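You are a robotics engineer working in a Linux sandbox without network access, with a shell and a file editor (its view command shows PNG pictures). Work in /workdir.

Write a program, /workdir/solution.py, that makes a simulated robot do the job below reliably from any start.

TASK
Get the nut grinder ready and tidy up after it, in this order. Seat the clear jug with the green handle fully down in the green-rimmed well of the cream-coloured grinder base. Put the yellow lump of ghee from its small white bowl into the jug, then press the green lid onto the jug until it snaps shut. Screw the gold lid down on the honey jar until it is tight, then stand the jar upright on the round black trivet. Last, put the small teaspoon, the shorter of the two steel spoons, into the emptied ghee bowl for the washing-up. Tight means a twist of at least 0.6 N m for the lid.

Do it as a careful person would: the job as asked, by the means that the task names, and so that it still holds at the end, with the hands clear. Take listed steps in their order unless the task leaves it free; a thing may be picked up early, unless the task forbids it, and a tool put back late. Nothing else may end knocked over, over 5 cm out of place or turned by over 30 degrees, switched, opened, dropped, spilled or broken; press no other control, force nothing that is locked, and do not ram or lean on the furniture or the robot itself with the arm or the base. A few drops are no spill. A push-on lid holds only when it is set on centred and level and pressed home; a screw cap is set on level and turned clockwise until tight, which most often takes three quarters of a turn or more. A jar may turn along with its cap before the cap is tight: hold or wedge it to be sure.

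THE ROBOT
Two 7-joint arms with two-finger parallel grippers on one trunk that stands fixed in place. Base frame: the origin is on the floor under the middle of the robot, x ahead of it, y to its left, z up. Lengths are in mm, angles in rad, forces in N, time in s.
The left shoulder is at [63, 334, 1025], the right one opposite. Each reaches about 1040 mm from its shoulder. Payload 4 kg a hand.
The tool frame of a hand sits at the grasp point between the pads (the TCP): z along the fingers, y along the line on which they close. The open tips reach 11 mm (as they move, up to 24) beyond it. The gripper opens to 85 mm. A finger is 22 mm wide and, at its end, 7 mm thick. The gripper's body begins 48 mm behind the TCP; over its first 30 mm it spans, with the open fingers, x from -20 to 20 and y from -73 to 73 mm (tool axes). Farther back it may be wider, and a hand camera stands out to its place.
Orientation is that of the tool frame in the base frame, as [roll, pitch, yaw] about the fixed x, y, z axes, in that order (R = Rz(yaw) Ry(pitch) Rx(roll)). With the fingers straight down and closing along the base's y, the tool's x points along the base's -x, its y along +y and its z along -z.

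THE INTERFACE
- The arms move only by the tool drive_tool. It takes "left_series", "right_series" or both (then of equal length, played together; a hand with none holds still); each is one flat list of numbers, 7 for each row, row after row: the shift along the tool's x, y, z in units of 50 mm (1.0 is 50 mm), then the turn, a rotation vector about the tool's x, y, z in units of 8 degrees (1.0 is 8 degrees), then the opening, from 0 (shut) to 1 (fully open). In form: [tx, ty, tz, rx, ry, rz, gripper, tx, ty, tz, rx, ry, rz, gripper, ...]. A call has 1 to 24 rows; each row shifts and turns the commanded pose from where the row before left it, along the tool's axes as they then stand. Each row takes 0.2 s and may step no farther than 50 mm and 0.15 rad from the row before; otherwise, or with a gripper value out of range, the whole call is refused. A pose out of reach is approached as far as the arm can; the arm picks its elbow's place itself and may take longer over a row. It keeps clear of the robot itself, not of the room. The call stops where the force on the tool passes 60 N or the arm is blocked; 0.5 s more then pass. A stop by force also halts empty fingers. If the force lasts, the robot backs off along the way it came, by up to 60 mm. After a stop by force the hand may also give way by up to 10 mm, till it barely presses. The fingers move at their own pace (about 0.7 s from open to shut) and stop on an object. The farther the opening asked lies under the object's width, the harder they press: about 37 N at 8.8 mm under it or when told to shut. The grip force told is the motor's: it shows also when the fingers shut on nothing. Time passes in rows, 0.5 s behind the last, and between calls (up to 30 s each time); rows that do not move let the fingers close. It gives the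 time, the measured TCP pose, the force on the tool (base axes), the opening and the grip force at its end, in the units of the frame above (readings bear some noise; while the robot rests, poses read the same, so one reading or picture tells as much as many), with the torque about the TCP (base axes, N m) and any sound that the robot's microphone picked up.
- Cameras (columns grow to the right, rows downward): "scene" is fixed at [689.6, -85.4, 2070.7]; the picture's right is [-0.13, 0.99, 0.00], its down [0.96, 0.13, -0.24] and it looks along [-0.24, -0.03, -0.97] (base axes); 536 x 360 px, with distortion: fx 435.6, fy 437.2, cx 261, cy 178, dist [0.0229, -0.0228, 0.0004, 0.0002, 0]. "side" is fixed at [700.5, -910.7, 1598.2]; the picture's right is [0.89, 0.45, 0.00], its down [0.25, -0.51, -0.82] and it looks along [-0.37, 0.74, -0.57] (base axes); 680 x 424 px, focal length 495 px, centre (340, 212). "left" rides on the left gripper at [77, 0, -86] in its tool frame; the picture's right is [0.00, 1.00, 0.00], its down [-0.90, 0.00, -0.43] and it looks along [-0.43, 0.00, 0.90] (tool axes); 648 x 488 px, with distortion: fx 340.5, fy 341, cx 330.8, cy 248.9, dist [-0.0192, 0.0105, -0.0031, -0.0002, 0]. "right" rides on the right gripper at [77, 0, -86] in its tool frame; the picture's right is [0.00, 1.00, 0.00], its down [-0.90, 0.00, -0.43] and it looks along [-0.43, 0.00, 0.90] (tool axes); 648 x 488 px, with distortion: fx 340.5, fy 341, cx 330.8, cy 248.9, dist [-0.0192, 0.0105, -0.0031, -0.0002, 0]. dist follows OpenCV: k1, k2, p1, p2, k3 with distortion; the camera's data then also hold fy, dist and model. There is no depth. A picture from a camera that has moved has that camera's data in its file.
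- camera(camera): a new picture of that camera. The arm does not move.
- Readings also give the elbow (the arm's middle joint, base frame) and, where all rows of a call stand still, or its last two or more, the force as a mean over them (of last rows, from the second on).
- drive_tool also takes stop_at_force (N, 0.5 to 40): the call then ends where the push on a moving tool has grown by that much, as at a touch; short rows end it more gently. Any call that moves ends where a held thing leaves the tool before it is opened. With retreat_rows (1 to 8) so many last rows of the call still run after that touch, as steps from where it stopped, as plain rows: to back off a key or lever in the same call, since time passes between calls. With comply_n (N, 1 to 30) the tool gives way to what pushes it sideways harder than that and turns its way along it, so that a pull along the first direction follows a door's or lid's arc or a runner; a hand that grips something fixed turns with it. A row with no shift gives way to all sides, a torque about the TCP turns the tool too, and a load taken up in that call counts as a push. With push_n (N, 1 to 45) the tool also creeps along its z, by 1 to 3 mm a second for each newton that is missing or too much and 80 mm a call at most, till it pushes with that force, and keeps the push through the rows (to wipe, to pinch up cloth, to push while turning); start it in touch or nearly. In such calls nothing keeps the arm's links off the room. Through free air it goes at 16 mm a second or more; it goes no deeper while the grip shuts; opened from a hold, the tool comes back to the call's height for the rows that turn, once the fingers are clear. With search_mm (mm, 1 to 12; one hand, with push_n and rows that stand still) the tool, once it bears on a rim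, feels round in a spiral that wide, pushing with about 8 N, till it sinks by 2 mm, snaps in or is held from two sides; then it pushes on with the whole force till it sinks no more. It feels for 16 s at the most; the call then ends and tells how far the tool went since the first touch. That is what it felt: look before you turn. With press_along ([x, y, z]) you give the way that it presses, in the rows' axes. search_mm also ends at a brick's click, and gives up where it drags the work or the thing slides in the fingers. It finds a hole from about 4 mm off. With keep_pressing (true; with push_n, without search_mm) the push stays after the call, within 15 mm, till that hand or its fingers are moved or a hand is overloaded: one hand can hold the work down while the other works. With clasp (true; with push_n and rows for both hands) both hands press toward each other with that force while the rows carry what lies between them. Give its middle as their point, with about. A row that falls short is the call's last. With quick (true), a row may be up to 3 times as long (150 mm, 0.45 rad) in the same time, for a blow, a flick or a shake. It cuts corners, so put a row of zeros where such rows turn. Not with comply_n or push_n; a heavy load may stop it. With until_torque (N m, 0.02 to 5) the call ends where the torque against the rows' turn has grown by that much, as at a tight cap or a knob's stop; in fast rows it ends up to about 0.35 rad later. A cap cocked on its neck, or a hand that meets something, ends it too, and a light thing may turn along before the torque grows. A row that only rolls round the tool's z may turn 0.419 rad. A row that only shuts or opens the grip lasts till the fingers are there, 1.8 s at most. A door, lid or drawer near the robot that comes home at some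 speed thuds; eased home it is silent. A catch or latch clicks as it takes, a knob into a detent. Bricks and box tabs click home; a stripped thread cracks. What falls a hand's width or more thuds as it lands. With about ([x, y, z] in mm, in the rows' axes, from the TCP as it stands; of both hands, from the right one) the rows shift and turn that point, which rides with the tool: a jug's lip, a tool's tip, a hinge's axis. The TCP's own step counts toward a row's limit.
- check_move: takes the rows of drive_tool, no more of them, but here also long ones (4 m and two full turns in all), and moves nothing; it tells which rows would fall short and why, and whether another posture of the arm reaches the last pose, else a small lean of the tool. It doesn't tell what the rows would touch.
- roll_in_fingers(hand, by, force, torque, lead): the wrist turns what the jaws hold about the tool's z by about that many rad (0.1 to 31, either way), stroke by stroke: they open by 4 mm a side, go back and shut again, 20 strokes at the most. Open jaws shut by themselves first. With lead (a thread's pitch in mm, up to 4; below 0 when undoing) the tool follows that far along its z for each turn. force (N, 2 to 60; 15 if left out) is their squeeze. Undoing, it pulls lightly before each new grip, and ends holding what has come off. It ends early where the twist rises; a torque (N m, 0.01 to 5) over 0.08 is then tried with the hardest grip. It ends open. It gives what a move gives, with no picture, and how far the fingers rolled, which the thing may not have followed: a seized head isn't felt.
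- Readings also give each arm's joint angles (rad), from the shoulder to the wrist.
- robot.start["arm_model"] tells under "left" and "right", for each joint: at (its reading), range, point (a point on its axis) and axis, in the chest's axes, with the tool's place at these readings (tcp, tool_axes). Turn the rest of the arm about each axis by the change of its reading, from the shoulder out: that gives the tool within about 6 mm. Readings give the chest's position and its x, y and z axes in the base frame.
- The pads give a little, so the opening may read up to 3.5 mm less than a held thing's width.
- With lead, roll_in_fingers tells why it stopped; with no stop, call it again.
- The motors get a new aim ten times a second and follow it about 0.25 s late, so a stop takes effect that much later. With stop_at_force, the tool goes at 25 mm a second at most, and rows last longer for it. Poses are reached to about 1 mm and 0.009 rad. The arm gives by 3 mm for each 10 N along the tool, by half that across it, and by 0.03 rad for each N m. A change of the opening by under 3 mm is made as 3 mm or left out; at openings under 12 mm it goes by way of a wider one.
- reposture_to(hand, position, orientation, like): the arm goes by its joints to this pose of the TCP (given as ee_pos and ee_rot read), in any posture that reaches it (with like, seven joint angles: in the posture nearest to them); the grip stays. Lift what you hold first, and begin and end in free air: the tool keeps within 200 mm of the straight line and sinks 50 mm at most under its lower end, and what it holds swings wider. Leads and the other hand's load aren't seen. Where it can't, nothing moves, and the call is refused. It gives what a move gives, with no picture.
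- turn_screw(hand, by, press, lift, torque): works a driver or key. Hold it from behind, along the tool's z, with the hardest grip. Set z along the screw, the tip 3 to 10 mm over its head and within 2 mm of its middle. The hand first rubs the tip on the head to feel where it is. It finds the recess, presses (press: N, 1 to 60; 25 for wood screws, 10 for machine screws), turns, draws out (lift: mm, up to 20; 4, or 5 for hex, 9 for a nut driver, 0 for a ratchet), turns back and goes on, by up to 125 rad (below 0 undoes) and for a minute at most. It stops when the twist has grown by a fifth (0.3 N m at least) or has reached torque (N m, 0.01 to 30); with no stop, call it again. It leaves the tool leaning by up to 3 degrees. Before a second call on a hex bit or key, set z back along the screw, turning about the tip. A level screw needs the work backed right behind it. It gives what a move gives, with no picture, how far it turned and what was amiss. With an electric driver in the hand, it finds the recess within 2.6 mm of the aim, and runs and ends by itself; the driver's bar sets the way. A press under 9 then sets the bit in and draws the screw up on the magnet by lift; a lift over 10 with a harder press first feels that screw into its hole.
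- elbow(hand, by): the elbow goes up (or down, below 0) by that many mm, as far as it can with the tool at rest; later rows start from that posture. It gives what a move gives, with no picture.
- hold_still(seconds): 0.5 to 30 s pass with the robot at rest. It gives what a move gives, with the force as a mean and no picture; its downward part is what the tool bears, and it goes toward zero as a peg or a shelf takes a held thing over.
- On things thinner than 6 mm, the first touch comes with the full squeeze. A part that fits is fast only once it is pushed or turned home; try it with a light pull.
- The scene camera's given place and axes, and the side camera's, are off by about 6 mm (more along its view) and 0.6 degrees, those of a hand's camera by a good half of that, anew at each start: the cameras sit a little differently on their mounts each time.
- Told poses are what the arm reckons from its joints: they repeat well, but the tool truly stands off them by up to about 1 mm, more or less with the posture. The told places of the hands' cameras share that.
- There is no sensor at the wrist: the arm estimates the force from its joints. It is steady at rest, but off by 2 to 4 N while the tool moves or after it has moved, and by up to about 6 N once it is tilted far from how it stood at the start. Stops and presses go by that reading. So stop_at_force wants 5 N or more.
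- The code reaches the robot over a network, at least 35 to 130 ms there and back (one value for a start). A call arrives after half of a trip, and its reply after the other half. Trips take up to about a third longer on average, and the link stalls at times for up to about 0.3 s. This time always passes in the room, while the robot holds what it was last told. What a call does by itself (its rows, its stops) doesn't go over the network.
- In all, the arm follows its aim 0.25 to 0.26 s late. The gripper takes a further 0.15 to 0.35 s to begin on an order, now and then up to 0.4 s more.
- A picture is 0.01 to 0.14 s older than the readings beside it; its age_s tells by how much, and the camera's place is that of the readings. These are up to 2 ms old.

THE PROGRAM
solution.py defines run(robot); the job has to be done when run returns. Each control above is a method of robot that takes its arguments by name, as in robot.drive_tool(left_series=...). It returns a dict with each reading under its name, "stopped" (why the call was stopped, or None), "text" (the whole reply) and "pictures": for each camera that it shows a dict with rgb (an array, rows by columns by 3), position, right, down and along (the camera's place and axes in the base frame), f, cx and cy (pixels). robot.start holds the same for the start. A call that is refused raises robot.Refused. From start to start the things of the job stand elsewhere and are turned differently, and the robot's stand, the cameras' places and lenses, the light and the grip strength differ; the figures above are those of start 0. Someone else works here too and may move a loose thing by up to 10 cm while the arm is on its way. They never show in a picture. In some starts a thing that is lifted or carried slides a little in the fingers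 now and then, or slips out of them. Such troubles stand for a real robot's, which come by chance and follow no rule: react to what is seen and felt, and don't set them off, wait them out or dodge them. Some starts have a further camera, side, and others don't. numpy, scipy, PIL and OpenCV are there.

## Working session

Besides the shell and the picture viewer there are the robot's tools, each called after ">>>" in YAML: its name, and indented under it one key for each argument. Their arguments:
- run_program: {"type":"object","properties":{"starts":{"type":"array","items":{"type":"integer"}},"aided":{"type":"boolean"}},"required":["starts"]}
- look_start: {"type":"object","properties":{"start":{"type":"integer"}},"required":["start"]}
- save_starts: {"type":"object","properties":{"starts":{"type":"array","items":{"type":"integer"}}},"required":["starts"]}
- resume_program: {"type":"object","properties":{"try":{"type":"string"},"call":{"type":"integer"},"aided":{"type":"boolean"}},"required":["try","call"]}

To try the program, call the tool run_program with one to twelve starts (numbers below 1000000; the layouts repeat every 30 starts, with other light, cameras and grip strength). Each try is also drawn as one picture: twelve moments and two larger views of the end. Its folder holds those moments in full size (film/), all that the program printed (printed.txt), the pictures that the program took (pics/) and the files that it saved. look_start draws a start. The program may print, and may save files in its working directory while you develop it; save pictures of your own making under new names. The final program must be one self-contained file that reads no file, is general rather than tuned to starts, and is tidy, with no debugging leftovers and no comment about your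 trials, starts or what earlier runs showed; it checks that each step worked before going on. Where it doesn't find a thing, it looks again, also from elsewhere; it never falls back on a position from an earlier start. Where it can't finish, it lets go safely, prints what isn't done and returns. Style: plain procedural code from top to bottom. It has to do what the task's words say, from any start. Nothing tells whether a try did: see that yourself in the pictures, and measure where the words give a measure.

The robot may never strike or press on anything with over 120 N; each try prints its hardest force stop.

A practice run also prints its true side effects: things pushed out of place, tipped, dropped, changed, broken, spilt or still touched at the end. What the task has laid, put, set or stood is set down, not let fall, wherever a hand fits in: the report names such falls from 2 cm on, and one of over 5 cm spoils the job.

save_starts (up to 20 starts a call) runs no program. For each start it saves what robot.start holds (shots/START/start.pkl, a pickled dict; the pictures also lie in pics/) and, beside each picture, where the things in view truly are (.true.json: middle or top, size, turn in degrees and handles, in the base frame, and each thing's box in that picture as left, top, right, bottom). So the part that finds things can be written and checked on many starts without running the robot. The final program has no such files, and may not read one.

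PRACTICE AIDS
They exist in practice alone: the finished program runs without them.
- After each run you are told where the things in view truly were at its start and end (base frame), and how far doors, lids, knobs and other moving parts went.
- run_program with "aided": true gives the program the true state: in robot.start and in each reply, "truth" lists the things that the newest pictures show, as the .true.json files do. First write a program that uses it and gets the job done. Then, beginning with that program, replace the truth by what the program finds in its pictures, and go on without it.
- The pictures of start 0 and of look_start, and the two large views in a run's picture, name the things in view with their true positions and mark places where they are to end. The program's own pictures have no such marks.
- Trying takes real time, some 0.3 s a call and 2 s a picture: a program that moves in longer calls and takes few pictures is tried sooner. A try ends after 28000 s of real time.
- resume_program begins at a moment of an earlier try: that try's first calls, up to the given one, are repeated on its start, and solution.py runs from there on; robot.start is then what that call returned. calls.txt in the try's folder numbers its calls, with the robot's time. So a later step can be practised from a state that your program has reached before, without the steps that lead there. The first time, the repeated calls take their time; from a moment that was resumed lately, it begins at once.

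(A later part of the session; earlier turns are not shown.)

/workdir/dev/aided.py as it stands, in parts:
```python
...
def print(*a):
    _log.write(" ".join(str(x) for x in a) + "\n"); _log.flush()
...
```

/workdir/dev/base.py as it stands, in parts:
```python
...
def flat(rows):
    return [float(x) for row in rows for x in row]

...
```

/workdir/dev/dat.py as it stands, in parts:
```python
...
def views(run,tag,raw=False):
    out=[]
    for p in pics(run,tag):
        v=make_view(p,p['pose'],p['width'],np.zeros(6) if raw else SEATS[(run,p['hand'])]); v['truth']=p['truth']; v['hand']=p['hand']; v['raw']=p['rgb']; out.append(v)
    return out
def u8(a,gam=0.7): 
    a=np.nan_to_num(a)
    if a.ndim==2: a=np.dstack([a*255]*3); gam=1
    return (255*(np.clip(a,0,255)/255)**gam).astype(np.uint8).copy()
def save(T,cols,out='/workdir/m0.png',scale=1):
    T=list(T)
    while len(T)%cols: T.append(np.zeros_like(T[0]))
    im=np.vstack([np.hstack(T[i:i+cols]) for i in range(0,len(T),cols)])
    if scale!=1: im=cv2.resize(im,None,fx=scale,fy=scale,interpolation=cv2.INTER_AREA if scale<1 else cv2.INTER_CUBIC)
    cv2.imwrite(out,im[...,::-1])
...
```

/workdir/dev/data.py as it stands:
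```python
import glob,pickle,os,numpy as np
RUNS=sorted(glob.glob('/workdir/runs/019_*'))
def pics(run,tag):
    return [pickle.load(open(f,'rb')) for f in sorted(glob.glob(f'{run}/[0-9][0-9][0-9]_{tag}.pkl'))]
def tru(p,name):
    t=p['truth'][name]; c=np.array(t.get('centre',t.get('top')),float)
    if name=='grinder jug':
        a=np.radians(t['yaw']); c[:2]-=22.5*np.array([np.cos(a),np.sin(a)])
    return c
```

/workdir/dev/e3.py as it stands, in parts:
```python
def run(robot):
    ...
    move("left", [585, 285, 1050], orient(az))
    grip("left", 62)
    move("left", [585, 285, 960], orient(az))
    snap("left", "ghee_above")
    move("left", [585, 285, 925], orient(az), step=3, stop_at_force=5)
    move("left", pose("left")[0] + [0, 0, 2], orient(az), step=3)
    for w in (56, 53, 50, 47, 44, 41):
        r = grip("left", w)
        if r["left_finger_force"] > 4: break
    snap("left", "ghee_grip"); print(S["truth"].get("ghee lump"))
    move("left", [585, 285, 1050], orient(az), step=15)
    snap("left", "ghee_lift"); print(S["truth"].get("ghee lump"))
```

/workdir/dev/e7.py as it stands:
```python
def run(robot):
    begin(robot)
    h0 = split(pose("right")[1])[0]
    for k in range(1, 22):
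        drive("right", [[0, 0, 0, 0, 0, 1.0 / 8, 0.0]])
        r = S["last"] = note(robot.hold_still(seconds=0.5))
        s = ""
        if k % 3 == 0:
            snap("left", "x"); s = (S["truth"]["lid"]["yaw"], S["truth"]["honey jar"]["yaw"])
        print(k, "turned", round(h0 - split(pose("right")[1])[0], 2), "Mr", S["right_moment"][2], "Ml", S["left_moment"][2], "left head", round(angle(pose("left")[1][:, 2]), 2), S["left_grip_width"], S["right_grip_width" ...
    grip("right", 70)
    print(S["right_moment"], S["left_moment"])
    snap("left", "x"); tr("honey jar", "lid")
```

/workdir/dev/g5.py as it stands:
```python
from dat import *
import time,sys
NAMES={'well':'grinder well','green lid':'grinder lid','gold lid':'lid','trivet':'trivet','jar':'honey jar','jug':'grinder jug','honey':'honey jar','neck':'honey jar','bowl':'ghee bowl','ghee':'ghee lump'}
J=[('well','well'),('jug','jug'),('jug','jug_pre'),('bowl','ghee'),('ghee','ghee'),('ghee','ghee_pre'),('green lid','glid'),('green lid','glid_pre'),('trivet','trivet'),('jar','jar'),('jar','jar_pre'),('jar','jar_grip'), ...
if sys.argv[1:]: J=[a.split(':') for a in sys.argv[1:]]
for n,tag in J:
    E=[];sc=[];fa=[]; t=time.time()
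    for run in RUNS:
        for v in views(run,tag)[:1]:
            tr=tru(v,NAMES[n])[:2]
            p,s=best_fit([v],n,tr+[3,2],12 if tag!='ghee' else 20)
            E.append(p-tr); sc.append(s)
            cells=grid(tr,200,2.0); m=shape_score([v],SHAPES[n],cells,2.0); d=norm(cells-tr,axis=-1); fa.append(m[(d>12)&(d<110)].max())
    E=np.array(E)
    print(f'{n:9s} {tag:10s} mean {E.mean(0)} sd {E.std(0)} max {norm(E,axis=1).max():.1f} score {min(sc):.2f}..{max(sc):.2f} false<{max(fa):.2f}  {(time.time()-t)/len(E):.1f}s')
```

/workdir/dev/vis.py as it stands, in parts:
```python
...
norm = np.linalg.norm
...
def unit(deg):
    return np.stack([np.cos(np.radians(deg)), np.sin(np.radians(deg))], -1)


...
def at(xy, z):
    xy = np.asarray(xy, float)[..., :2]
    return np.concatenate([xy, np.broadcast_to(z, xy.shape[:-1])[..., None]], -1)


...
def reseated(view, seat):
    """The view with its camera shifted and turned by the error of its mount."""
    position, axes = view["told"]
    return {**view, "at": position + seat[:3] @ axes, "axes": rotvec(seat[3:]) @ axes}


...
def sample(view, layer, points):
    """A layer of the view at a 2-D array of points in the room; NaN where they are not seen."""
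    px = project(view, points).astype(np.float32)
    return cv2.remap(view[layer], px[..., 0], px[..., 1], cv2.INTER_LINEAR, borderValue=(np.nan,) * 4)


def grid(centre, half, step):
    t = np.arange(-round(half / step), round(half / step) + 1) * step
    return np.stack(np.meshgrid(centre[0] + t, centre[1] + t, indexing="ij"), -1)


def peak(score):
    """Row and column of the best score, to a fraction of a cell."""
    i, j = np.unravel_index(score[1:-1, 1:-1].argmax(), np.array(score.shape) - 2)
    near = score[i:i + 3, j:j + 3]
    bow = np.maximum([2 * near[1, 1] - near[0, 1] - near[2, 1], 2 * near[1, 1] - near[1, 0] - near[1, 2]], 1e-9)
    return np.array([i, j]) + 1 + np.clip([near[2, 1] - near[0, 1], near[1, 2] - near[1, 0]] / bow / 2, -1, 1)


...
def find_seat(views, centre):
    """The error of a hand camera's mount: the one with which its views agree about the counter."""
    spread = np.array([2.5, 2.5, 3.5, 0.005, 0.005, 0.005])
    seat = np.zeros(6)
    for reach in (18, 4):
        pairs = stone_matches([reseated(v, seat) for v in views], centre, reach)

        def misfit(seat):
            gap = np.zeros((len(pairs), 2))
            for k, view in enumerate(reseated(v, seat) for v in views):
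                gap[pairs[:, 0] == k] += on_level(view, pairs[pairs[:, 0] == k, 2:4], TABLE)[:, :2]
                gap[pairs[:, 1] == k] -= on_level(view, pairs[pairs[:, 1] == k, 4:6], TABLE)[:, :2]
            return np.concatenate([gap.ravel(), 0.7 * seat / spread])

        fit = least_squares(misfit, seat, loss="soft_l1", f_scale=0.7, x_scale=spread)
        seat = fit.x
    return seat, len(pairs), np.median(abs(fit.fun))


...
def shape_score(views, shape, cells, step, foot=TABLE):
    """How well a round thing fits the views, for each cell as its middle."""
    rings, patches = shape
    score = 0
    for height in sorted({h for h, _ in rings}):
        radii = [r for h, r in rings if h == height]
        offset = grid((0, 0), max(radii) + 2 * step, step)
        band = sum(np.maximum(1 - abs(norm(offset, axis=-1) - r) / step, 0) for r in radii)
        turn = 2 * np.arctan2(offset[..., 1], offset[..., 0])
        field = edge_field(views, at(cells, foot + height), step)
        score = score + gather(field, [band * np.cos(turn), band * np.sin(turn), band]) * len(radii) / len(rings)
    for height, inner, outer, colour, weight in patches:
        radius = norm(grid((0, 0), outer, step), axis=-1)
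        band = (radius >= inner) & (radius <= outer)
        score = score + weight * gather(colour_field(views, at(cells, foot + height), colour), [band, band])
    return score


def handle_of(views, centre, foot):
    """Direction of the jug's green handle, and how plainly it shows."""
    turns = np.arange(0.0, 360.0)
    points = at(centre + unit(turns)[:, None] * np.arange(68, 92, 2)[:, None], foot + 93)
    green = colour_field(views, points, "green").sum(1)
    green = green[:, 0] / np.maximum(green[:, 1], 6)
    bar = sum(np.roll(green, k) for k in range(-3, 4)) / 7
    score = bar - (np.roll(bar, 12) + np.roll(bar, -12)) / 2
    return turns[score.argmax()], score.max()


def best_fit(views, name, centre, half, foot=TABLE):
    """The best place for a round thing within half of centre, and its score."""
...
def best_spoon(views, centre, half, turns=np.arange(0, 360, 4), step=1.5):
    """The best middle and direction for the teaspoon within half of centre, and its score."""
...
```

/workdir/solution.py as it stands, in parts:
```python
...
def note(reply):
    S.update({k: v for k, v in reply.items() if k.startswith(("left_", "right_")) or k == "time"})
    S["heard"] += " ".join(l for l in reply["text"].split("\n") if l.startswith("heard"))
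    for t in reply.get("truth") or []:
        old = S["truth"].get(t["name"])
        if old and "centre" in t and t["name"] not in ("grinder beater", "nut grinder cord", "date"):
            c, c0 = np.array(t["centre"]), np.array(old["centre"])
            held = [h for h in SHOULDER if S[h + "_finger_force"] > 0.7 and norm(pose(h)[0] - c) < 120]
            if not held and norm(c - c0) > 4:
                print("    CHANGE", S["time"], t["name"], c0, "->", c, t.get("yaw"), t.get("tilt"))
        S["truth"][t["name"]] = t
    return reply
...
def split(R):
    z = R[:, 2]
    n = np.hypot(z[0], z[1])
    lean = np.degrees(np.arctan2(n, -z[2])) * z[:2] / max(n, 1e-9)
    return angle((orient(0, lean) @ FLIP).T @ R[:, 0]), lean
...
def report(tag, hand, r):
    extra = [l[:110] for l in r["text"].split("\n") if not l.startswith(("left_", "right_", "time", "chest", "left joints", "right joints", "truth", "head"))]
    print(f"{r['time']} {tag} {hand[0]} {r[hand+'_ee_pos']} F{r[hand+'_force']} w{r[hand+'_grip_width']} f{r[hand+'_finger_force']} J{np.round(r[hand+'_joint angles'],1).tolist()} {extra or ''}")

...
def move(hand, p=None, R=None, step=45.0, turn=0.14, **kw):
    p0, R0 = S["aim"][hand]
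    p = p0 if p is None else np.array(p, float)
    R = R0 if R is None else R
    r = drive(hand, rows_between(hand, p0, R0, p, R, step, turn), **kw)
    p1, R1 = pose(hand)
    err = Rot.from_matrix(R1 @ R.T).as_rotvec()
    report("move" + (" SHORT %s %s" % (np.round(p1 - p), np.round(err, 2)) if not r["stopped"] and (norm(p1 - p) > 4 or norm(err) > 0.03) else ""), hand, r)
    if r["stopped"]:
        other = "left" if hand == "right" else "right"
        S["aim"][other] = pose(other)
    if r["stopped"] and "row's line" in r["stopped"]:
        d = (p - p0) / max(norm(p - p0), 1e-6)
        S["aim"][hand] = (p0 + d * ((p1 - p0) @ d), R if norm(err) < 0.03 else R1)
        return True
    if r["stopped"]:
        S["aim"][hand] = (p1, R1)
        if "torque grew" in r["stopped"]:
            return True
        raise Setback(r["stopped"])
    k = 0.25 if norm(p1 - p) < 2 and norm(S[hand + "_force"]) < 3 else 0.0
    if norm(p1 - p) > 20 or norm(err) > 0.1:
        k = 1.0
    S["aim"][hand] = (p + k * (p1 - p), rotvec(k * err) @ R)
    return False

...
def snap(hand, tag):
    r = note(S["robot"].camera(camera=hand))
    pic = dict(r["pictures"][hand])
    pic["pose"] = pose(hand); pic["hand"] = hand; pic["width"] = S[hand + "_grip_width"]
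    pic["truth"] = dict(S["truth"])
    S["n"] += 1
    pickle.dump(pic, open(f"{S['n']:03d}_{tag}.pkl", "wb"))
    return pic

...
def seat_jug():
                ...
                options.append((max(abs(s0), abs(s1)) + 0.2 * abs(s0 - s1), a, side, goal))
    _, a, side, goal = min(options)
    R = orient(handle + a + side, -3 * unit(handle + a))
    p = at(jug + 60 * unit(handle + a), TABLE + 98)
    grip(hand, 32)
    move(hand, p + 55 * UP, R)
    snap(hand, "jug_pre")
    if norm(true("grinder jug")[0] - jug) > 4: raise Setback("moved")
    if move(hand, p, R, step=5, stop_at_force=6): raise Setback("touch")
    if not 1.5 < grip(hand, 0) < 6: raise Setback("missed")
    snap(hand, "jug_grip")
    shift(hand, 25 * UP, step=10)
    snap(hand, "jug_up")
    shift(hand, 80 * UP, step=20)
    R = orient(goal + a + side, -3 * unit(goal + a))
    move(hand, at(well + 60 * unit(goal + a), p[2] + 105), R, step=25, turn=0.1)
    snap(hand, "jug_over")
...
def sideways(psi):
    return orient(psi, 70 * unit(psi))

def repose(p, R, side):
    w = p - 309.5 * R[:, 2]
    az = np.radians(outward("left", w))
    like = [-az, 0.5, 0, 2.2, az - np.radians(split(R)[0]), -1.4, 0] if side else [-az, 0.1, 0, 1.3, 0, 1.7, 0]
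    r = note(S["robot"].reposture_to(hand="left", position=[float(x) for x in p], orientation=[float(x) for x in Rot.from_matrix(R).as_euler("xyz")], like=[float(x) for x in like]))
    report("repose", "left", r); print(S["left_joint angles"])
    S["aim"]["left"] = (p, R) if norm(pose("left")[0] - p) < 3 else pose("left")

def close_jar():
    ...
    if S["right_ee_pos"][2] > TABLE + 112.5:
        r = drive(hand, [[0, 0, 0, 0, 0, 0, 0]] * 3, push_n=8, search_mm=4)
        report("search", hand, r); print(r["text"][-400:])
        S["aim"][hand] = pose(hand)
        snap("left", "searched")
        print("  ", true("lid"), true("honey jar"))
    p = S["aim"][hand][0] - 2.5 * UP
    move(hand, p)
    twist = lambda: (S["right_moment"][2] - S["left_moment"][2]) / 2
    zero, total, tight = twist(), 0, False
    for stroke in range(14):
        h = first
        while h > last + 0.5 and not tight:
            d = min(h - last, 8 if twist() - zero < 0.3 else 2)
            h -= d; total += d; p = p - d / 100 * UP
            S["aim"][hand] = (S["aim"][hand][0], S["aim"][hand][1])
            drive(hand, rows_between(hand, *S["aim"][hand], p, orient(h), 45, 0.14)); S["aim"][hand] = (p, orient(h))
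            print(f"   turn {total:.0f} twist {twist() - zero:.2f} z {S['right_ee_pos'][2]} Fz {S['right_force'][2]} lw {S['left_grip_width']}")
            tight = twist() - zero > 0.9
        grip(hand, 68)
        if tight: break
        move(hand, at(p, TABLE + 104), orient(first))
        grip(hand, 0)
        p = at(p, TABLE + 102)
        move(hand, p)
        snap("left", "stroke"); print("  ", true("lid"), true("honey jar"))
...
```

View /workdir/m0.png

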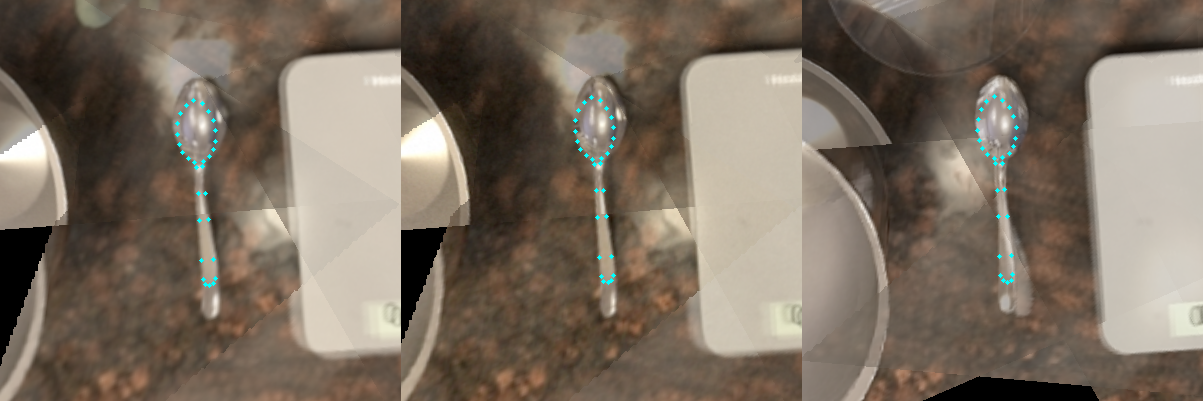

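```bash
cd /workdir; for s in 102 104 109; do echo $s; awk '/===== close_jug/{f=1} /===== close_jar/{f=0} f' runs/019_start$s/log.txt | sed 's/J\[[^]]*\]//' | tail -19 | head -13 | cut -c1-150; done; awk '/===== close_jar/{f=1} /===== put_spoon/{f=0} f' runs/019_start102/log.txt | sed 's/J\[[^]]*\]//' | grep -A22 "^psi" | cut -c1-150; grep -h "grinder jug" runs/019_start1{09,10}/log.txt | grep "955.\] -> .*955"; grep -h "CHANGE.*teaspoon" runs/019_start111/log.txt | head -2
```

```text
102
148.7 grip 0 r [619.7, -19.5, 938.1] F[1.5, 0.8, -0.9] w33.1 f30.3 
150.3 move r [619.4, -19.7, 968.1] F[0.6, 1.9, -1.2] w33.1 f30.9 
152.5 move r [620.1, -20.2, 1142.3] F[0.0, 1.5, 0.3] w33.1 f30.8 
154.9 move r [480.8, -140.2, 1138.3] F[0.7, 1.7, -0.9] w33.1 f30.2 
  lid (array([ 481., -141.]), 85.0, np.float64(1118.0)) 0 (array([ 480.62838816, -140.20184051]), 164.0, np.float64(1029.0))
156.1 move r [480.5, -139.0, 1127.6] F[1.9, 0.2, 0.3] w33.1 f30.5 
    SLID grinder jug [-20.  13.  33.] [-17. -13.  85.] 0
158.9 move r [480.5, -138.8, 1114.4] F[0.6, -0.4, 0.7] w33.1 f30.7 ['stopped in row 11 (right hand): the force on the tool changed by as much as was a
159.7 move r [480.5, -138.8, 1114.4] F[0.4, -0.5, 4.0] w33.1 f30.2 
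160.6 move r [480.6, -138.8, 1114.3] F[-0.3, -0.1, 7.0] w33.1 f30.9 
161.4 move SHORT [0. 1. 6.] [ 0. -0.  0.] r [480.6, -138.7, 1114.2] F[-0.4, -0.2, 9.9] w33.1 f31.0 
162.3 move SHORT [0. 1. 8.] [ 0.   -0.01  0.  ] r [480.6, -138.7, 1114.2] F[-0.5, -0.4, 13.2] w33.1 f31.2 
163.2 move SHORT [ 0.  1. 10.] [ 0.01 -0.01  0.  ] r [480.6, -138.7, 1114.0] F[-1.0, -0.8, 16.6] w33.1 f30.8 
104
140.7 move r [569.8, 29.9, 1142.5] F[0.8, 1.0, -0.8] w32.3 f40.4 
143.0 move r [430.6, -90.8, 1138.0] F[0.1, 1.3, 1.2] w32.3 f41.2 
  lid (array([431., -91.]), 88.0, np.float64(1118.0)) 0 (array([430.62838816, -90.20184051]), 164.0, np.float64(1029.0))
144.0 move r [430.8, -89.9, 1128.3] F[-0.6, -0.2, 1.2] w32.3 f40.9 
145.7 move r [430.9, -89.5, 1122.6] F[0.5, 0.1, 3.7] w32.3 f40.6 ['stopped in row 6 (right hand): the force on the tool changed by as much as was aske
146.4 move r [431.0, -89.5, 1122.3] F[0.6, 0.2, 6.6] w32.3 f41.1 
147.2 move r [431.3, -89.7, 1122.1] F[0.3, -0.1, 9.7] w32.3 f41.3 
147.9 move SHORT [ 1. -0.  5.] [0.01 0.   0.  ] r [431.5, -89.8, 1121.7] F[0.5, -0.5, 11.3] w32.3 f41.2 
148.6 move SHORT [1. 0. 5.] [ 0.02  0.   -0.  ] r [431.5, -89.2, 1119.8] F[0.4, -0.6, 11.0] w32.3 f41.1 
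149.4 move SHORT [ 2. -0.  6.] [ 0.02 -0.   -0.  ] r [432.0, -90.0, 1118.6] F[1.5, -0.5, 11.9] w32.3 f40.6 
150.2 move SHORT [ 2. -1.  7.] [ 0.02 -0.   -0.  ] r [432.4, -90.2, 1117.8] F[1.5, -1.6, 14.3] w32.3 f40.9 
150.9 move SHORT [ 2. -1.  9.] [ 0.01 -0.01 -0.  ] r [432.3, -90.2, 1117.7] F[2.1, -1.7, 16.7] w32.3 f40.8 
151.7 move SHORT [ 2. -0. 11.] [ 0.   -0.01 -0.  ] r [432.1, -89.7, 1117.2] F[2.6, 0.0, 17.8] w32.3 f40.2 
109
  lid (array([480., -91.]), 87.0, np.float64(1117.0)) 0 (array([480.73333109, -89.82342851]), 165.0, np.float64(1029.0))
167.7 move r [481.7, -89.2, 1127.9] F[-0.9, -0.8, -2.1] w32.3 f32.6 
169.4 move r [481.7, -89.1, 1121.8] F[-0.4, -1.1, 0.0] w32.3 f32.5 ['stopped in row 6 (right hand): the force on the tool changed by as much as was as
170.2 move r [481.7, -89.1, 1121.7] F[-0.2, -0.9, 2.6] w32.3 f32.4 
170.9 move r [481.7, -89.1, 1121.5] F[0.0, -1.2, 5.9] w32.3 f32.9 
171.7 move SHORT [1. 0. 4.] [ 0.01 -0.    0.  ] r [482.2, -88.9, 1120.7] F[-0.6, -1.2, 7.2] w32.3 f32.9 
    SLID grinder jug [-19.  12.  33.] [-17. -16.  86.] 0
172.5 move r [481.2, -89.4, 1115.2] F[-2.9, -1.6, 1.3] w32.3 f33.0 
173.2 move r [481.4, -89.3, 1114.2] F[-3.0, -3.0, 4.6] w32.3 f32.8 
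174.0 move r [481.6, -89.0, 1114.0] F[-3.3, -3.0, 7.0] w32.3 f32.8 
174.8 move SHORT [ 0. -0.  6.] [-0.   -0.02  0.  ] r [481.6, -89.1, 1113.9] F[-3.6, -2.6, 9.7] w32.3 f33.1 
175.5 move SHORT [ 0. -0.  7.] [ 0.   -0.02  0.  ] r [481.6, -89.2, 1113.7] F[-3.6, -3.1, 13.0] w32.3 f33.0 
    SLID grinder jug [-17. -16.  86.] [-17. -16.  84.] 0
psi -90.65022716630159 -55.65022716630159 -108.15285503035534
228.3 move r [340.0, 122.1, 1164.6] F[-0.6, 1.9, -0.9] w59.1 f30.5 
    SLID lid [-1. -0. 14.] [ 82.  -0. -33.] 1
229.9 move r [339.9, 152.5, 1049.7] F[2.2, 0.1, -0.8] w59.1 f30.7 
    SLID lid [ 82.  -0. -33.] [ 64.  -0. -25.] 0
231.4 move r [339.9, 152.1, 1029.4] F[1.7, 0.3, -1.1] w59.1 f30.4 
   (array([340., 154.]), 30.0, np.float64(1017.0)) (array([340., 152.]), -80.0, np.float64(948.0))
    SLID lid [ 64.  -0. -25.] [ 56.  -0. -20.] 0
232.8 move r [340.2, 150.1, 1020.5] F[0.1, 0.3, -0.3] w59.1 f31.1 
    SLID lid [ 56.  -0. -20.] [ 46.  -0. -17.] 0
235.4 move r [340.4, 151.1, 1009.1] F[0.8, 0.7, -0.5] w59.1 f31.1 ['stopped in row 9 (right hand): the force on the tool changed by as much as was ask
   (array([340., 152.]), 30.0, np.float64(996.0)) (array([340., 152.]), -80.0, np.float64(948.0))
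236.4 move r [340.4, 150.9, 1009.2] F[0.6, 1.3, 2.5] w59.1 f31.5 
   turn 8 twist 0.07 z 1009.1 Fz 1.7 lw 68.0
   turn 16 twist 0.08 z 1009.0 Fz 4.0 lw 68.0
   turn 24 twist 0.19 z 1008.9 Fz 2.2 lw 68.0
   turn 32 twist 0.04 z 1008.8 Fz 4.3 lw 68.0
   turn 40 twist 0.10 z 1008.8 Fz 4.3 lw 68.0
   turn 48 twist 0.16 z 1008.7 Fz 4.0 lw 68.0
   turn 53 twist 0.16 z 1008.6 Fz 3.5 lw 68.0
244.2 grip 68 r [339.4, 150.6, 1008.5] F[0.1, 1.6, -0.2] w68.4 f0.2 
246.3 move r [340.2, 149.9, 1003.4] F[0.9, 0.7, -2.5] w68.4 f0.0 
248.0 grip 0 r [340.4, 150.9, 1003.6] F[1.3, 1.0, -2.5] w59.1 f30.8 
    CHANGE 59.6 grinder jug [ 570. -278.  955.] -> [ 575. -341.  955.] 91.0 0
    CHANGE 56.8 grinder jug [ 500. -412.  955.] -> [ 582. -368.  955.] 0.0 0
    CHANGE 356.6 teaspoon [ 580. -130.  907.] -> [589. -45. 907.] 89.0 0
    CHANGE 404.3 teaspoon [560. 423. 950.] -> [561. 425. 944.] -123.0 34
```

```bash
cd /workdir/dev; python g5.py jug:jug_grip "green lid:glid_grip" "gold lid:lid_grip" well:jug_over; cat > g11.py <<'E'
from dat import *
def rng(L): L=np.array(L); return f'{L.min():.2f}..{L.max():.2f}'
def test(n,tn,tag,foot,k=0,half=4):
    E=[];S=[]
    for run in RUNS:
        for v in views(run,tag)[k:k+1 or None]:
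            tr=tru(v,tn)[:2]; p,s=best_fit([v],n,tr+[1,1],half,foot); E.append(p-tr); S.append(s)
    E=np.array(E); print(n,tag,foot,E.mean(0),E.std(0),rng(S))
test('jug','grinder jug','jug_seated',974); test('jug','grinder jug','jug_seated',988); test('jug','grinder jug','jug_seated',974,1); test('jug','grinder jug','jug_filled',974); test('jug','grinder jug','ghee_over',974)
test('jug','grinder well','well',974); test('jug','grinder well','glid_on',974);test('green lid','grinder lid','glid_on',1075); test('green lid','grinder lid','glid_on',1084); test('green lid','grinder jug','jug_filled',1075)
test('gold lid','lid','jar_done',1004); test('trivet','trivet','jar_done',900); test('ghee','ghee lump','ghee_in',975,half=20); test('ghee','grinder jug','jug_seated',975,1,half=40)
test('bowl','ghee bowl','spoon_done',900)
S=[]
for run in RUNS:
    for v in views(run,'spoon_grip')[-1:]:
        c=tru(v,'teaspoon')[:2]; y=v['truth']['teaspoon']['yaw']
        S.append([best_spoon([v],c+d*unit(y),4,y+np.arange(-3,4),0.7)[2] for d in (0,30,-30,60,-60)])
print(np.min(S,0),np.max(S,0))
E
python g11.py
```

```text
jug       jug_grip   mean [-0.75  0.15] sd [1.45 0.73] max 4.8 score 0.27..0.56 false<0.22  0.1s
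green lid glid_grip  mean [-0.41 -0.23] sd [0.43 0.4 ] max 1.4 score 1.16..1.35 false<0.68  0.2s
gold lid  lid_grip   mean [-0.67 -0.13] sd [0.72 0.49] max 1.7 score 1.05..1.41 false<0.70  0.1s
well      jug_over   mean [-0.32  0.32] sd [1.69 0.76] max 3.1 score 0.59..0.81 false<0.78  0.3s
jug jug_seated 974 [-1.43  0.37] [0.49 0.61] 0.85..1.12
jug jug_seated 988 [-1.46  0.68] [2.08 3.65] 0.51..0.59
jug jug_seated 974 [-1.21  0.85] [0.68 0.69] 0.94..1.28
jug jug_filled 974 [-1.4   0.35] [0.43 0.58] 0.86..1.05
jug ghee_over 974 [-1.08  0.73] [0.75 0.56] 0.83..0.95
jug well 974 [ 0.19 -0.6 ] [1.08 1.86] 0.31..0.48
jug glid_on 974 [4.14 4.14] [1.8 1.1] 0.27..0.48
green lid glid_on 1075 [-0.34 -0.  ] [0.63 0.63] 1.14..1.59
green lid glid_on 1084 [-1.88  1.63] [0.93 0.97] 0.95..1.13
green lid jug_filled 1075 [ 4.67 -2.24] [1.96 2.16] -0.08..0.17
gold lid jar_done 1004 [-0.32  0.95] [0.45 0.62] 1.37..1.41
trivet jar_done 900 [-0.07  0.64] [0.45 0.47] 1.03..1.12
ghee ghee_in 975 [-3.2  -0.86] [4.71 4.81] 0.24..0.98
ghee jug_seated 975 [-28.82  -2.02] [20.12 16.97] 0.00..0.00
bowl spoon_done 900 [-0.18  0.46] [0.69 0.62] 1.15..1.22
[0.63 0.23 0.54 0.02 0.42] [0.78 0.32 0.67 0.05 0.48]
```

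```bash
cd /workdir/dev; cat > g12.py <<'E'
from dat import *
T=[];U=[];W=[]
for run in RUNS:
    v=views(run,'ghee_in')[0]; c=tru(v,'grinder jug')[:2]; P=at(grid(c,75,1.0),1005)
    T.append(u8(sample(v,'rgb',P),1)); U.append(u8(sample(v,'yellow',P)))
    v=views(run,'spoon_done'); 
    if not v: W.append(np.zeros_like(T[0])); continue
    v=v[0]; c=tru(v,'ghee bowl')[:2]; P=at(grid(c,75,1.0),925); W.append(u8(sample(v,'rgb',P),1))
    out=[]
    for v in (v,views(run,'bowl')[0]):
        P=at(grid(c,45,1.0),925); g=sample(v,'level',P); m=norm(P[...,:2]-c,axis=-1)<42
        out.append(np.sum(m&(abs(g-cv2.medianBlur(np.nan_to_num(g).astype(np.uint8),41))>0.2*np.nanmedian(g[m]))))
    print(run[-3:],int(U[-1][...,0].sum()/255),out,end='; ')
save(T+U+W,12)
E
python g12.py 2>/dev/null
```

```text
102 1239 [np.int64(457), np.int64(0)]; 104 1525 [np.int64(636), np.int64(133)]; 105 477 [np.int64(0), np.int64(0)]; 107 1514 [np.int64(415), np.int64(987)]; 108 1806 [np.int64(0), np.int64(0)]; 109 1918 [np.int64(519), np.int64(870)]; 110 1869 [np.int64(422), np.int64(0)]; 111 680 [np.int64(517), np.int64(0)]; 112 568 [np.int64(0), np.int64(592)]; 117 1364 [np.int64(0), np.int64(0)]; 119 1632 [np.int64(432), np.int64(0)]; 125 1612 [np.int64(343), np.int64(453)]; 
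```

View /workdir/m0.png

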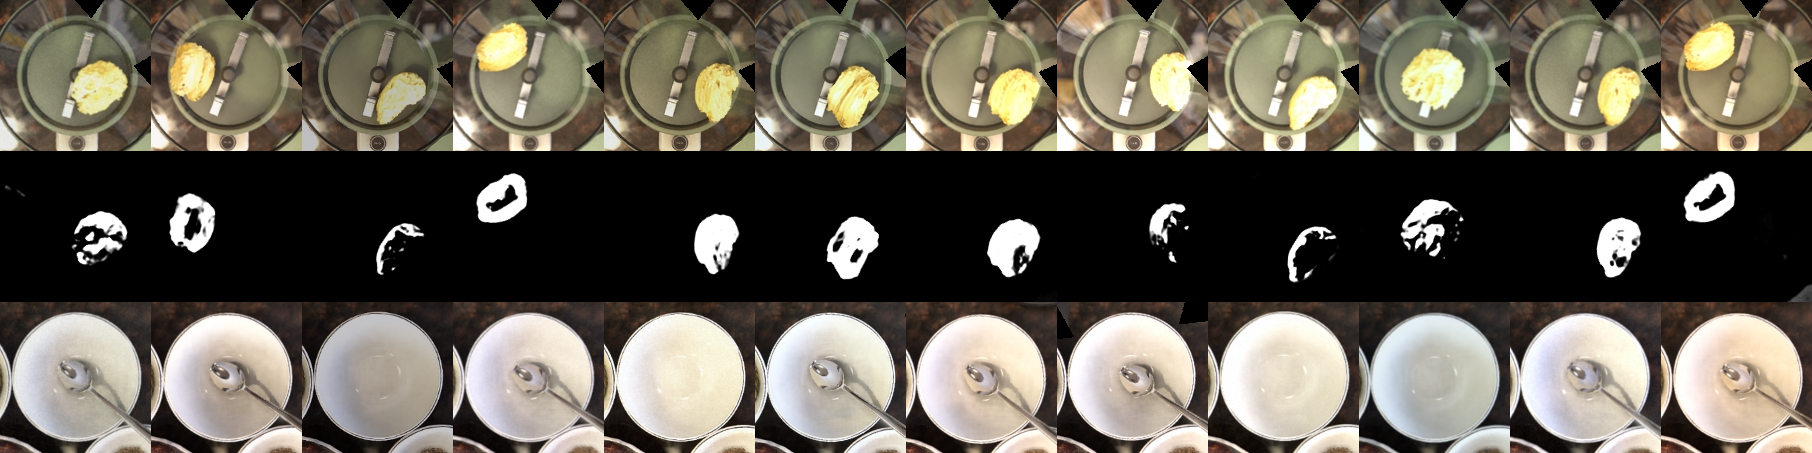

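```bash
cd /workdir; grep -h -o "\['[^0-9].*" runs/019_*/log.txt | sed 's/[0-9.]\+/N/g' | cut -c1-130 | sort | uniq -c | sort -rn | head -20; grep -h "reach" runs/019_start105/log.txt | head -3 | cut -c1-330;  grep -h "grip 0 r" runs/019_start102/log.txt | cut -c1-90 | head -3; cat runs/019_start102/log.txt | awk '/===== put_ghee/{f=1} /===== close_jug/{f=0} f' | sed 's/J\[[^]]*\]//' | grep -v SLID | sed -n 6,20p | cut -c1-120
```

```text
     22 ['stopped in row N (right hand): the force on the tool changed by as much as was asked; the commanded pose now l']
     22 ['stopped in row N (right hand): the force on the tool changed by as much as was asked; the commanded pose now ']
     20 ['stopped in row N (left hand): the force on the tool changed by as much as was asked; the commanded pose now l']
     11 ['stopped in row N (left hand): the force on the tool changed by as much as was asked; the commanded pose now li']
      8 ['right hand out of reach, approached as far as the arm can: row N (row N: joint N, N at its end (N is at the sh']
      8 ['right hand out of reach, approached as far as the arm can: row N (row N: joint N at its end (N is at the shoul']
      8 ['heard: snap']
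      6 ['stopped in row N (left hand): the held thing left the tool; the commanded pose is now the measured one']
      2 ['heard: thud']
407.5 move SHORT [  71. -449.   -2.] [ 0.23  0.77 -2.31] r [575.5, -156.3, 1163.2] F[0.2, -0.2, 0.1] w6.0 f27.0 ['right hand out of reach, approached as far as the arm can: row 2 (row 2: joint 1, 6 at its end (1 is at the sh']
409.6 move SHORT [  36. -500.  121.] [ 0.19  0.74 -2.13] r [587.4, -142.4, 1145.5] F[-1.0, 1.3, 1.1] w6.0 f27.6 ['right hand out of reach, approached as far as the arm can: row 2 (row 2: joint 1, 6 at its end (1 is at the sh']
412.9 move SHORT [  43. -479.  159.] [ 0.19  0.74 -2.  ] r [593.5, -121.9, 1133.5] F[-0.9, 0.0, 0.0] w6.0 f27.5 ['right hand out of reach, approached as far as the arm can: row 1 (row 1: joint 1 at its end (1 is at the shoul']
65.3 grip 0 r [540.1, -402.5, 997.5] F[0.0, 0.6, 0.6] w3.6 f27.3 
148.7 grip 0 r [619.7, -19.5, 938.1] F[1.5, 0.8, -0.9] w33.1 f30.3 
199.3 grip 0 r [460.7, 160.0, 921.0] F[-0.3, 1.3, -0.5] w59.1 f30.8 
97.4 move l [584.3, 336.0, 985.3] F[-0.5, 0.3, 0.2] w58.4 f0.0 
101.2 move l [584.5, 335.6, 935.8] F[1.1, 0.4, 1.2] w58.0 f0.0 ['stopped in row 14 (left hand): the force on the tool ch
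103.2 grip 54 l [584.5, 335.6, 936.0] F[0.8, 0.4, 0.7] w55.6 f0.0 
104.1 move l [584.5, 335.8, 935.0] F[0.8, 1.0, 0.9] w55.6 f0.1 
105.3 grip 51 l [584.4, 335.9, 935.2] F[0.6, 1.1, 1.3] w52.0 f1.8 
106.2 move l [584.7, 335.9, 934.1] F[0.9, 1.0, 2.7] w52.0 f1.7 
107.2 grip 48 l [584.6, 335.9, 933.6] F[1.0, 1.0, 2.8] w48.8 f4.3 
108.5 move l [584.6, 335.5, 933.1] F[1.3, 1.4, 2.1] w48.0 f0.0 ['stopped in row 1 (left hand): the held thing left the t
109.8 grip 45 l [584.5, 335.5, 933.5] F[1.2, 1.7, 1.6] w43.6 f3.9 
110.6 move l [584.5, 335.5, 933.5] F[1.2, 1.7, 1.6] w43.6 f3.0 
112.2 move l [583.8, 335.4, 978.0] F[0.0, 1.8, 1.0] w43.2 f3.7 
114.4 move l [583.7, 335.8, 1139.1] F[1.0, 1.3, 0.3] w43.2 f3.3 
119.1 move l [481.2, -140.6, 1139.5] F[-0.3, -1.3, 0.9] w43.2 f3.2 
120.7 move l [481.1, -140.0, 1087.6] F[1.1, -0.8, 2.6] w43.2 f3.1 
122.4 move l [481.1, -139.7, 1063.0] F[1.5, -1.0, 1.3] w43.2 f3.7 
```

```bash
cd /workdir/dev; cat > final.py <<'E'
"""Gets the nut grinder ready and tidies up after it.

Lengths are in mm and angles in degrees unless said otherwise. Things are found with the hand cameras, by fitting
their known outlines and colours to the pictures. Each step first looks whether its work is done and acts only if it
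is not, so running a step again both checks and mends it.
"""
import cv2
import numpy as np
from numpy.linalg import norm
from scipy.optimize import least_squares
from scipy.spatial.transform import Rotation

TABLE = 900.0                       # height of the counter
HIGH = TABLE + 265                  # a hand travels over everything at this height
EYE = TABLE + 380                   # a hand camera looks down from this height
COUNTER = (np.array([560.0, 0.0]), np.array([330.0, 660.0]))    # middle and half size of the part that is searched
SHOULDER = {"left": np.array([60.0, 330.0, 1025.0]), "right": np.array([60.0, -330.0, 1025.0])}
OTHER = {"left": "right", "right": "left"}
CAMERA = np.array([77.0, 0.0, -86.0])                           # in the tool's frame
DOWNWARD = np.diag([1.0, -1.0, -1.0])
UP = np.array([0.0, 0.0, 1.0])
TIGHT = 0.9                         # N m: the twist asked for, and a margin for the reading

# The feet of things that stand on others, as heights over the counter.
IN_WELL, ON_JUG, ON_JAR, ON_TRIVET = 74, 175, 87, 18

# rings: (height, radius) of round edges. patches: (height, inner radius, outer radius, colour, weight).
# feet: the heights at which the thing may stand. sure: the least score for a view from straight above.
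# close: the least score and the greatest offset for a half hidden view from close by.
THINGS = {
    "well": dict(rings=[(87, 66.7), (87, 61.3)],
                 patches=[(87, 0, 14, "green", 0.5), (87, 45, 64, "green", 0.5), (87, 71, 76, "green", -0.5)],
                 feet=[0], sure=1.4),
    "jug": dict(rings=[(110, 62.5), (110, 59.8)], patches=[],
                feet=[0, IN_WELL, IN_WELL + 7, IN_WELL + 14], sure=0.68, close=(0.15, 6)),
    "ghee": dict(rings=[], patches=[(28, 0, 19, "yellow", 0.6), (28, 0, 28, "yellow", 0.6), (28, 36, 46, "yellow", -1)],
                 feet=[0], sure=0.5, close=(0.4, 12)),
    "green lid": dict(rings=[(11.5, 66.6), (34, 16.7)], patches=[(11, 35, 63, "green", 0.7), (35, 0, 13, "green", -0.7)],
                      feet=[0, ON_JUG, ON_JUG + 5, ON_JUG + 10], sure=0.95, close=(0.7, 4)),
    "gold lid": dict(rings=[(13, 28.8), (13, 13.8)], patches=[(13, 18, 28, "gold", 0.7), (13, 35, 42, "gold", -0.7)],
                     feet=[0, ON_TRIVET, ON_JAR, ON_JAR + ON_TRIVET], sure=0.95, close=(0.6, 3.5)),
    "jar": dict(rings=[(96, 25.5), (96, 23.5), (60, 35.5)], patches=[(55, 0, 18, "red", 0.25), (55, 42, 52, "red", -0.25)],
                feet=[0]),
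    "honey": dict(rings=[(85, 21.7)], patches=[(85, 0, 21, "red", 0.7), (85, 23, 27, "red", -0.7)],
                  feet=[0], sure=0.9, close=(0.7, 4)),
    "trivet": dict(rings=[(17, 79.6), (17, 71.6)], patches=[(17, 73, 78, "grey", 0.3)], feet=[0], sure=0.75),
    "bowl": dict(rings=[(49.5, 58.2)], patches=[(49, 46, 55, "white", 0.3), (15, 0, 20, "white", 0.7)], feet=[0], sure=1.4),
    "teaspoon": dict(feet=[0], sure=0.95, close=(0.5, 5)),
}
# Half the teaspoon's width along its length, from the end of its handle to its tip.
SPOON = np.array([[-69.5, -68, -64, -50, -20, 0, 20, 24, 27, 32, 38, 46, 54, 61, 67, 70],
                  [0, 3, 4.5, 4.5, 3.5, 2.7, 2.4, 3.2, 8, 11.7, 13.7, 14.6, 13.3, 10.5, 6, 0]]).T
LONG_SPOON = 1.35                   # the other spoon's size, as a multiple of the teaspoon's

S = {}                              # the robot, its latest readings and all that has been found out


class Setback(Exception):
    """Something was not as it should be, and the step has to begin again."""


class Slipped(Setback):
    """The fingers no longer feel what they held."""


# ------------------------------------------------------------------------------------------------------- geometry

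def rotvec(v):
    return Rotation.from_rotvec(np.asarray(v, float)).as_matrix()


def about_z(degrees):
    return rotvec(np.radians(degrees) * UP)


def turn_between(R0, R1):
    return Rotation.from_matrix(R1 @ R0.T).as_rotvec()


def wrap(degrees):
    return (degrees + 180.0) % 360.0 - 180.0


def unit(degrees):
    return np.stack([np.cos(np.radians(degrees)), np.sin(np.radians(degrees))], -1)


def angle(v):
    return np.degrees(np.arctan2(v[1], v[0]))


def at(xy, z):
    xy = np.asarray(xy, float)[..., :2]
    return np.concatenate([xy, np.full(xy.shape[:-1] + (1,), z, float)], -1)


def grid(centre, half, step):
    nx, ny = np.round(np.broadcast_to(half, 2) / step)
    return centre + step * np.stack(np.meshgrid(np.arange(-nx, nx + 1), np.arange(-ny, ny + 1), indexing="ij"), -1)


# ------------------------------------------------------------------------------------------------------- pictures

def above(x, limit, soft):
    return np.clip((x - limit) / soft + 0.5, 0.0, 1.0)


def blur(image, sigma):
    return cv2.GaussianBlur(image, (0, 0), sigma)


def colour_maps(rgb):
    """For each colour that tells things apart, how much of it each pixel has, from 0 to 1."""
    r, g, b = cv2.split(blur(rgb, 1.0) + 4)
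    tint, warmth = np.log(g * g / (r * b)), np.log(r / b)
    yellow = above(tint, 0.29, 0.08) * above(tint - 0.47 * warmth, 0, 0.08) * above(r - b, 62, 20)
    burnt_out = above(np.minimum(r, g), 248, 8) * above(blur(yellow, 9), 0.12, 0.08)
    return {"yellow": np.maximum(yellow, burnt_out),
            "green": above(tint, 0.22, 0.08) * above(-warmth, -0.52, 0.12) * above(g, 55, 20),
            "gold": above(tint, 0.3, 0.15) * above(warmth, 0.7, 0.2) * above(g, 55, 30),
            "white": above(-abs(tint - 0.05), -0.17, 0.08) * above(-warmth, -0.42, 0.15) * above(g, 95, 40),
            "grey": above(-abs(tint), -0.12, 0.08) * above(-warmth, -0.3, 0.15) * above(-g, -150, 60),
            "steel": above(-abs(tint), -0.17, 0.1) * above(-warmth, -0.36, 0.2) * above(b, 62, 40),
            "red": above(-tint, 0.2, 0.2),
            "streaked": above(abs(np.log(g / blur(g, 3))), 0.07, 0.02)}


def make_view(picture, tool, opening, seat):
    """A hand camera's picture as layers, with NaN where the fingers hide the room, and the camera's data."""
    u, _, vt = np.linalg.svd(np.array([picture["right"], picture["down"], picture["along"]], float))
    view = reseated({"told": (np.array(picture["position"], float), u @ vt), "tool": tool,
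                     "f": np.array([picture["f"], picture.get("fy", picture["f"])], float),
                     "c": np.array([picture["cx"], picture["cy"]], float),
                     "dist": np.array(picture.get("dist", np.zeros(5)), float)}, seat)
    rgb = np.asarray(picture["rgb"], np.float32)
    sight = rays(view, np.stack(np.meshgrid(np.arange(rgb.shape[1]), np.arange(rgb.shape[0])), -1)) @ tool[1]
    eye = (view["at"] - tool[0]) @ tool[1]
    hidden = np.zeros(rgb.shape[:2], bool)
    for x in (13, -13):
        _, y, z = np.moveaxis(eye + sight * ((x - eye[0]) / np.minimum(sight[..., :1], -1e-3)), -1, 0)
        out = abs(y) - opening / 2
        hidden |= (z < 27 - opening / 7) & (out > -2.5) & (out < 15 + 1.5 * np.maximum(10 - z, 0))
    hidden |= z < -32
    for name, layer in {"log": np.log(rgb + 12), **colour_maps(rgb)}.items():
        view[name] = layer.astype(np.float32)
        view[name][hidden] = np.nan
    return view


def reseated(view, seat):
    """The view with its camera shifted and turned by the error of its mount."""
    position, axes = view["told"]
    return {**view, "at": position + seat[:3] @ axes, "axes": rotvec(seat[3:]) @ axes}


def distort(n, d):
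    x, y = n[..., 0], n[..., 1]
    r2 = np.minimum(x * x + y * y, 2.5)
    k = 1 + r2 * (d[0] + r2 * (d[1] + r2 * d[4]))
    return np.stack([x * k + 2 * d[2] * x * y + d[3] * (r2 + 2 * x * x),
                     y * k + d[2] * (r2 + 2 * y * y) + 2 * d[3] * x * y], -1)


def project(view, points):
    q = (points - view["at"]) @ view["axes"].T
    return distort(np.clip(q[..., :2] / np.maximum(q[..., 2:], 1e-3), -5, 5), view["dist"]) * view["f"] + view["c"]


def rays(view, pixels):
    n = seen = (pixels - view["c"]) / view["f"]
    for _ in range(3):
        n = n + seen - distort(n, view["dist"])
    return at(n, 1.0) @ view["axes"]


def on_plane(view, sight, point, normal):
    return view["at"] + sight * ((point - view["at"]) @ normal / (sight @ normal))[..., None]


def sample(view, layer, points):
    """A layer of the view at a 2-D array of points in the room; NaN where they are not seen."""
    pixels = project(view, points).astype(np.float32)
    return cv2.remap(view[layer], pixels[..., 0], pixels[..., 1], cv2.INTER_LINEAR, borderValue=(np.nan,) * 4)


def area_of(view, layer, centre, radius, height):
    """How many square mm of a level disc have a colour."""
    cells = grid(centre, radius, 1.0)
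    return np.nansum(sample(view, layer, at(cells, TABLE + height))[norm(cells - centre, axis=-1) < radius])


def peak(score):
    """Row and column of the best score, to a fraction of a cell."""
    i, j = np.unravel_index(score[1:-1, 1:-1].argmax(), np.array(score.shape) - 2)
    near = score[i:i + 3, j:j + 3]
    slope = np.array([near[2, 1] - near[0, 1], near[1, 2] - near[1, 0]]) / 2
    bow = 2 * near[1, 1] - np.array([near[2, 1] + near[0, 1], near[1, 2] + near[1, 0]])
    return np.array([i, j]) + 1 + np.clip(slope / np.maximum(bow, 1e-9), -1, 1)


def stone_matches(views, centre, reach):
    """Rows of two views' numbers and the pixels at which they show the same spot of the stone counter."""
    points = at(grid(centre, 330, 1.0), TABLE)
    stone = []
    for view in views:
        tone = sample(view, "log", points)
        dark = cv2.blur((tone.max(-1) < np.log(160)).astype(np.float32), (49, 49)) > 0.995
        brown = cv2.blur(np.nan_to_num(tone[..., 0] - tone[..., 2]), (37, 37)) > 0.08
        red = np.nan_to_num(tone[..., 0], nan=4.0)
        stone.append((blur(red, 1.2) - blur(red, 6), dark & brown))
    found = []
    wide = 18 + reach
    for a, (first, bare_a) in enumerate(stone):
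        for b, (second, bare_b) in enumerate(stone[:a]):
            for i, j in 40 + 24 * np.argwhere((bare_a & bare_b)[40:-40:24, 40:-40:24]):
                score = cv2.matchTemplate(second[i - wide:i + wide + 1, j - wide:j + wide + 1],
                                          first[i - 18:i + 19, j - 18:j + 19], cv2.TM_CCOEFF_NORMED)
                if score[1:-1, 1:-1].max() >= max(0.7, score.max()):
                    there = points[i, j] + at(peak(score) - reach, 0)
                    found.append([a, b, *project(views[a], points[i, j]), *project(views[b], there)])
    return np.array(found).reshape(-1, 6)


def seat_misfit(seat, views, pairs, spread):
    gap = np.zeros((len(pairs), 3))
    for k, view in enumerate(reseated(view, seat) for view in views):
        first, second = pairs[:, 0] == k, pairs[:, 1] == k
        gap[first] += on_plane(view, rays(view, pairs[first, 2:4]), TABLE * UP, UP)
        gap[second] -= on_plane(view, rays(view, pairs[second, 4:6]), TABLE * UP, UP)
    return np.concatenate([gap[:, :2].ravel(), 0.7 * seat / spread])


def find_seat(views, centre):
    """The error of a hand camera's mount: the one with which its views agree about the counter."""
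    spread = np.array([2.5, 2.5, 3.5, 0.005, 0.005, 0.005])
    seat = np.zeros(6)
    for reach in (18, 4):
        pairs = stone_matches([reseated(view, seat) for view in views], centre, reach)
        seat = least_squares(seat_misfit, seat, args=(views, pairs, spread), loss="soft_l1", f_scale=0.7,
                             x_scale=spread).x
    return seat


# ------------------------------------------------------------------------------------------------- finding things

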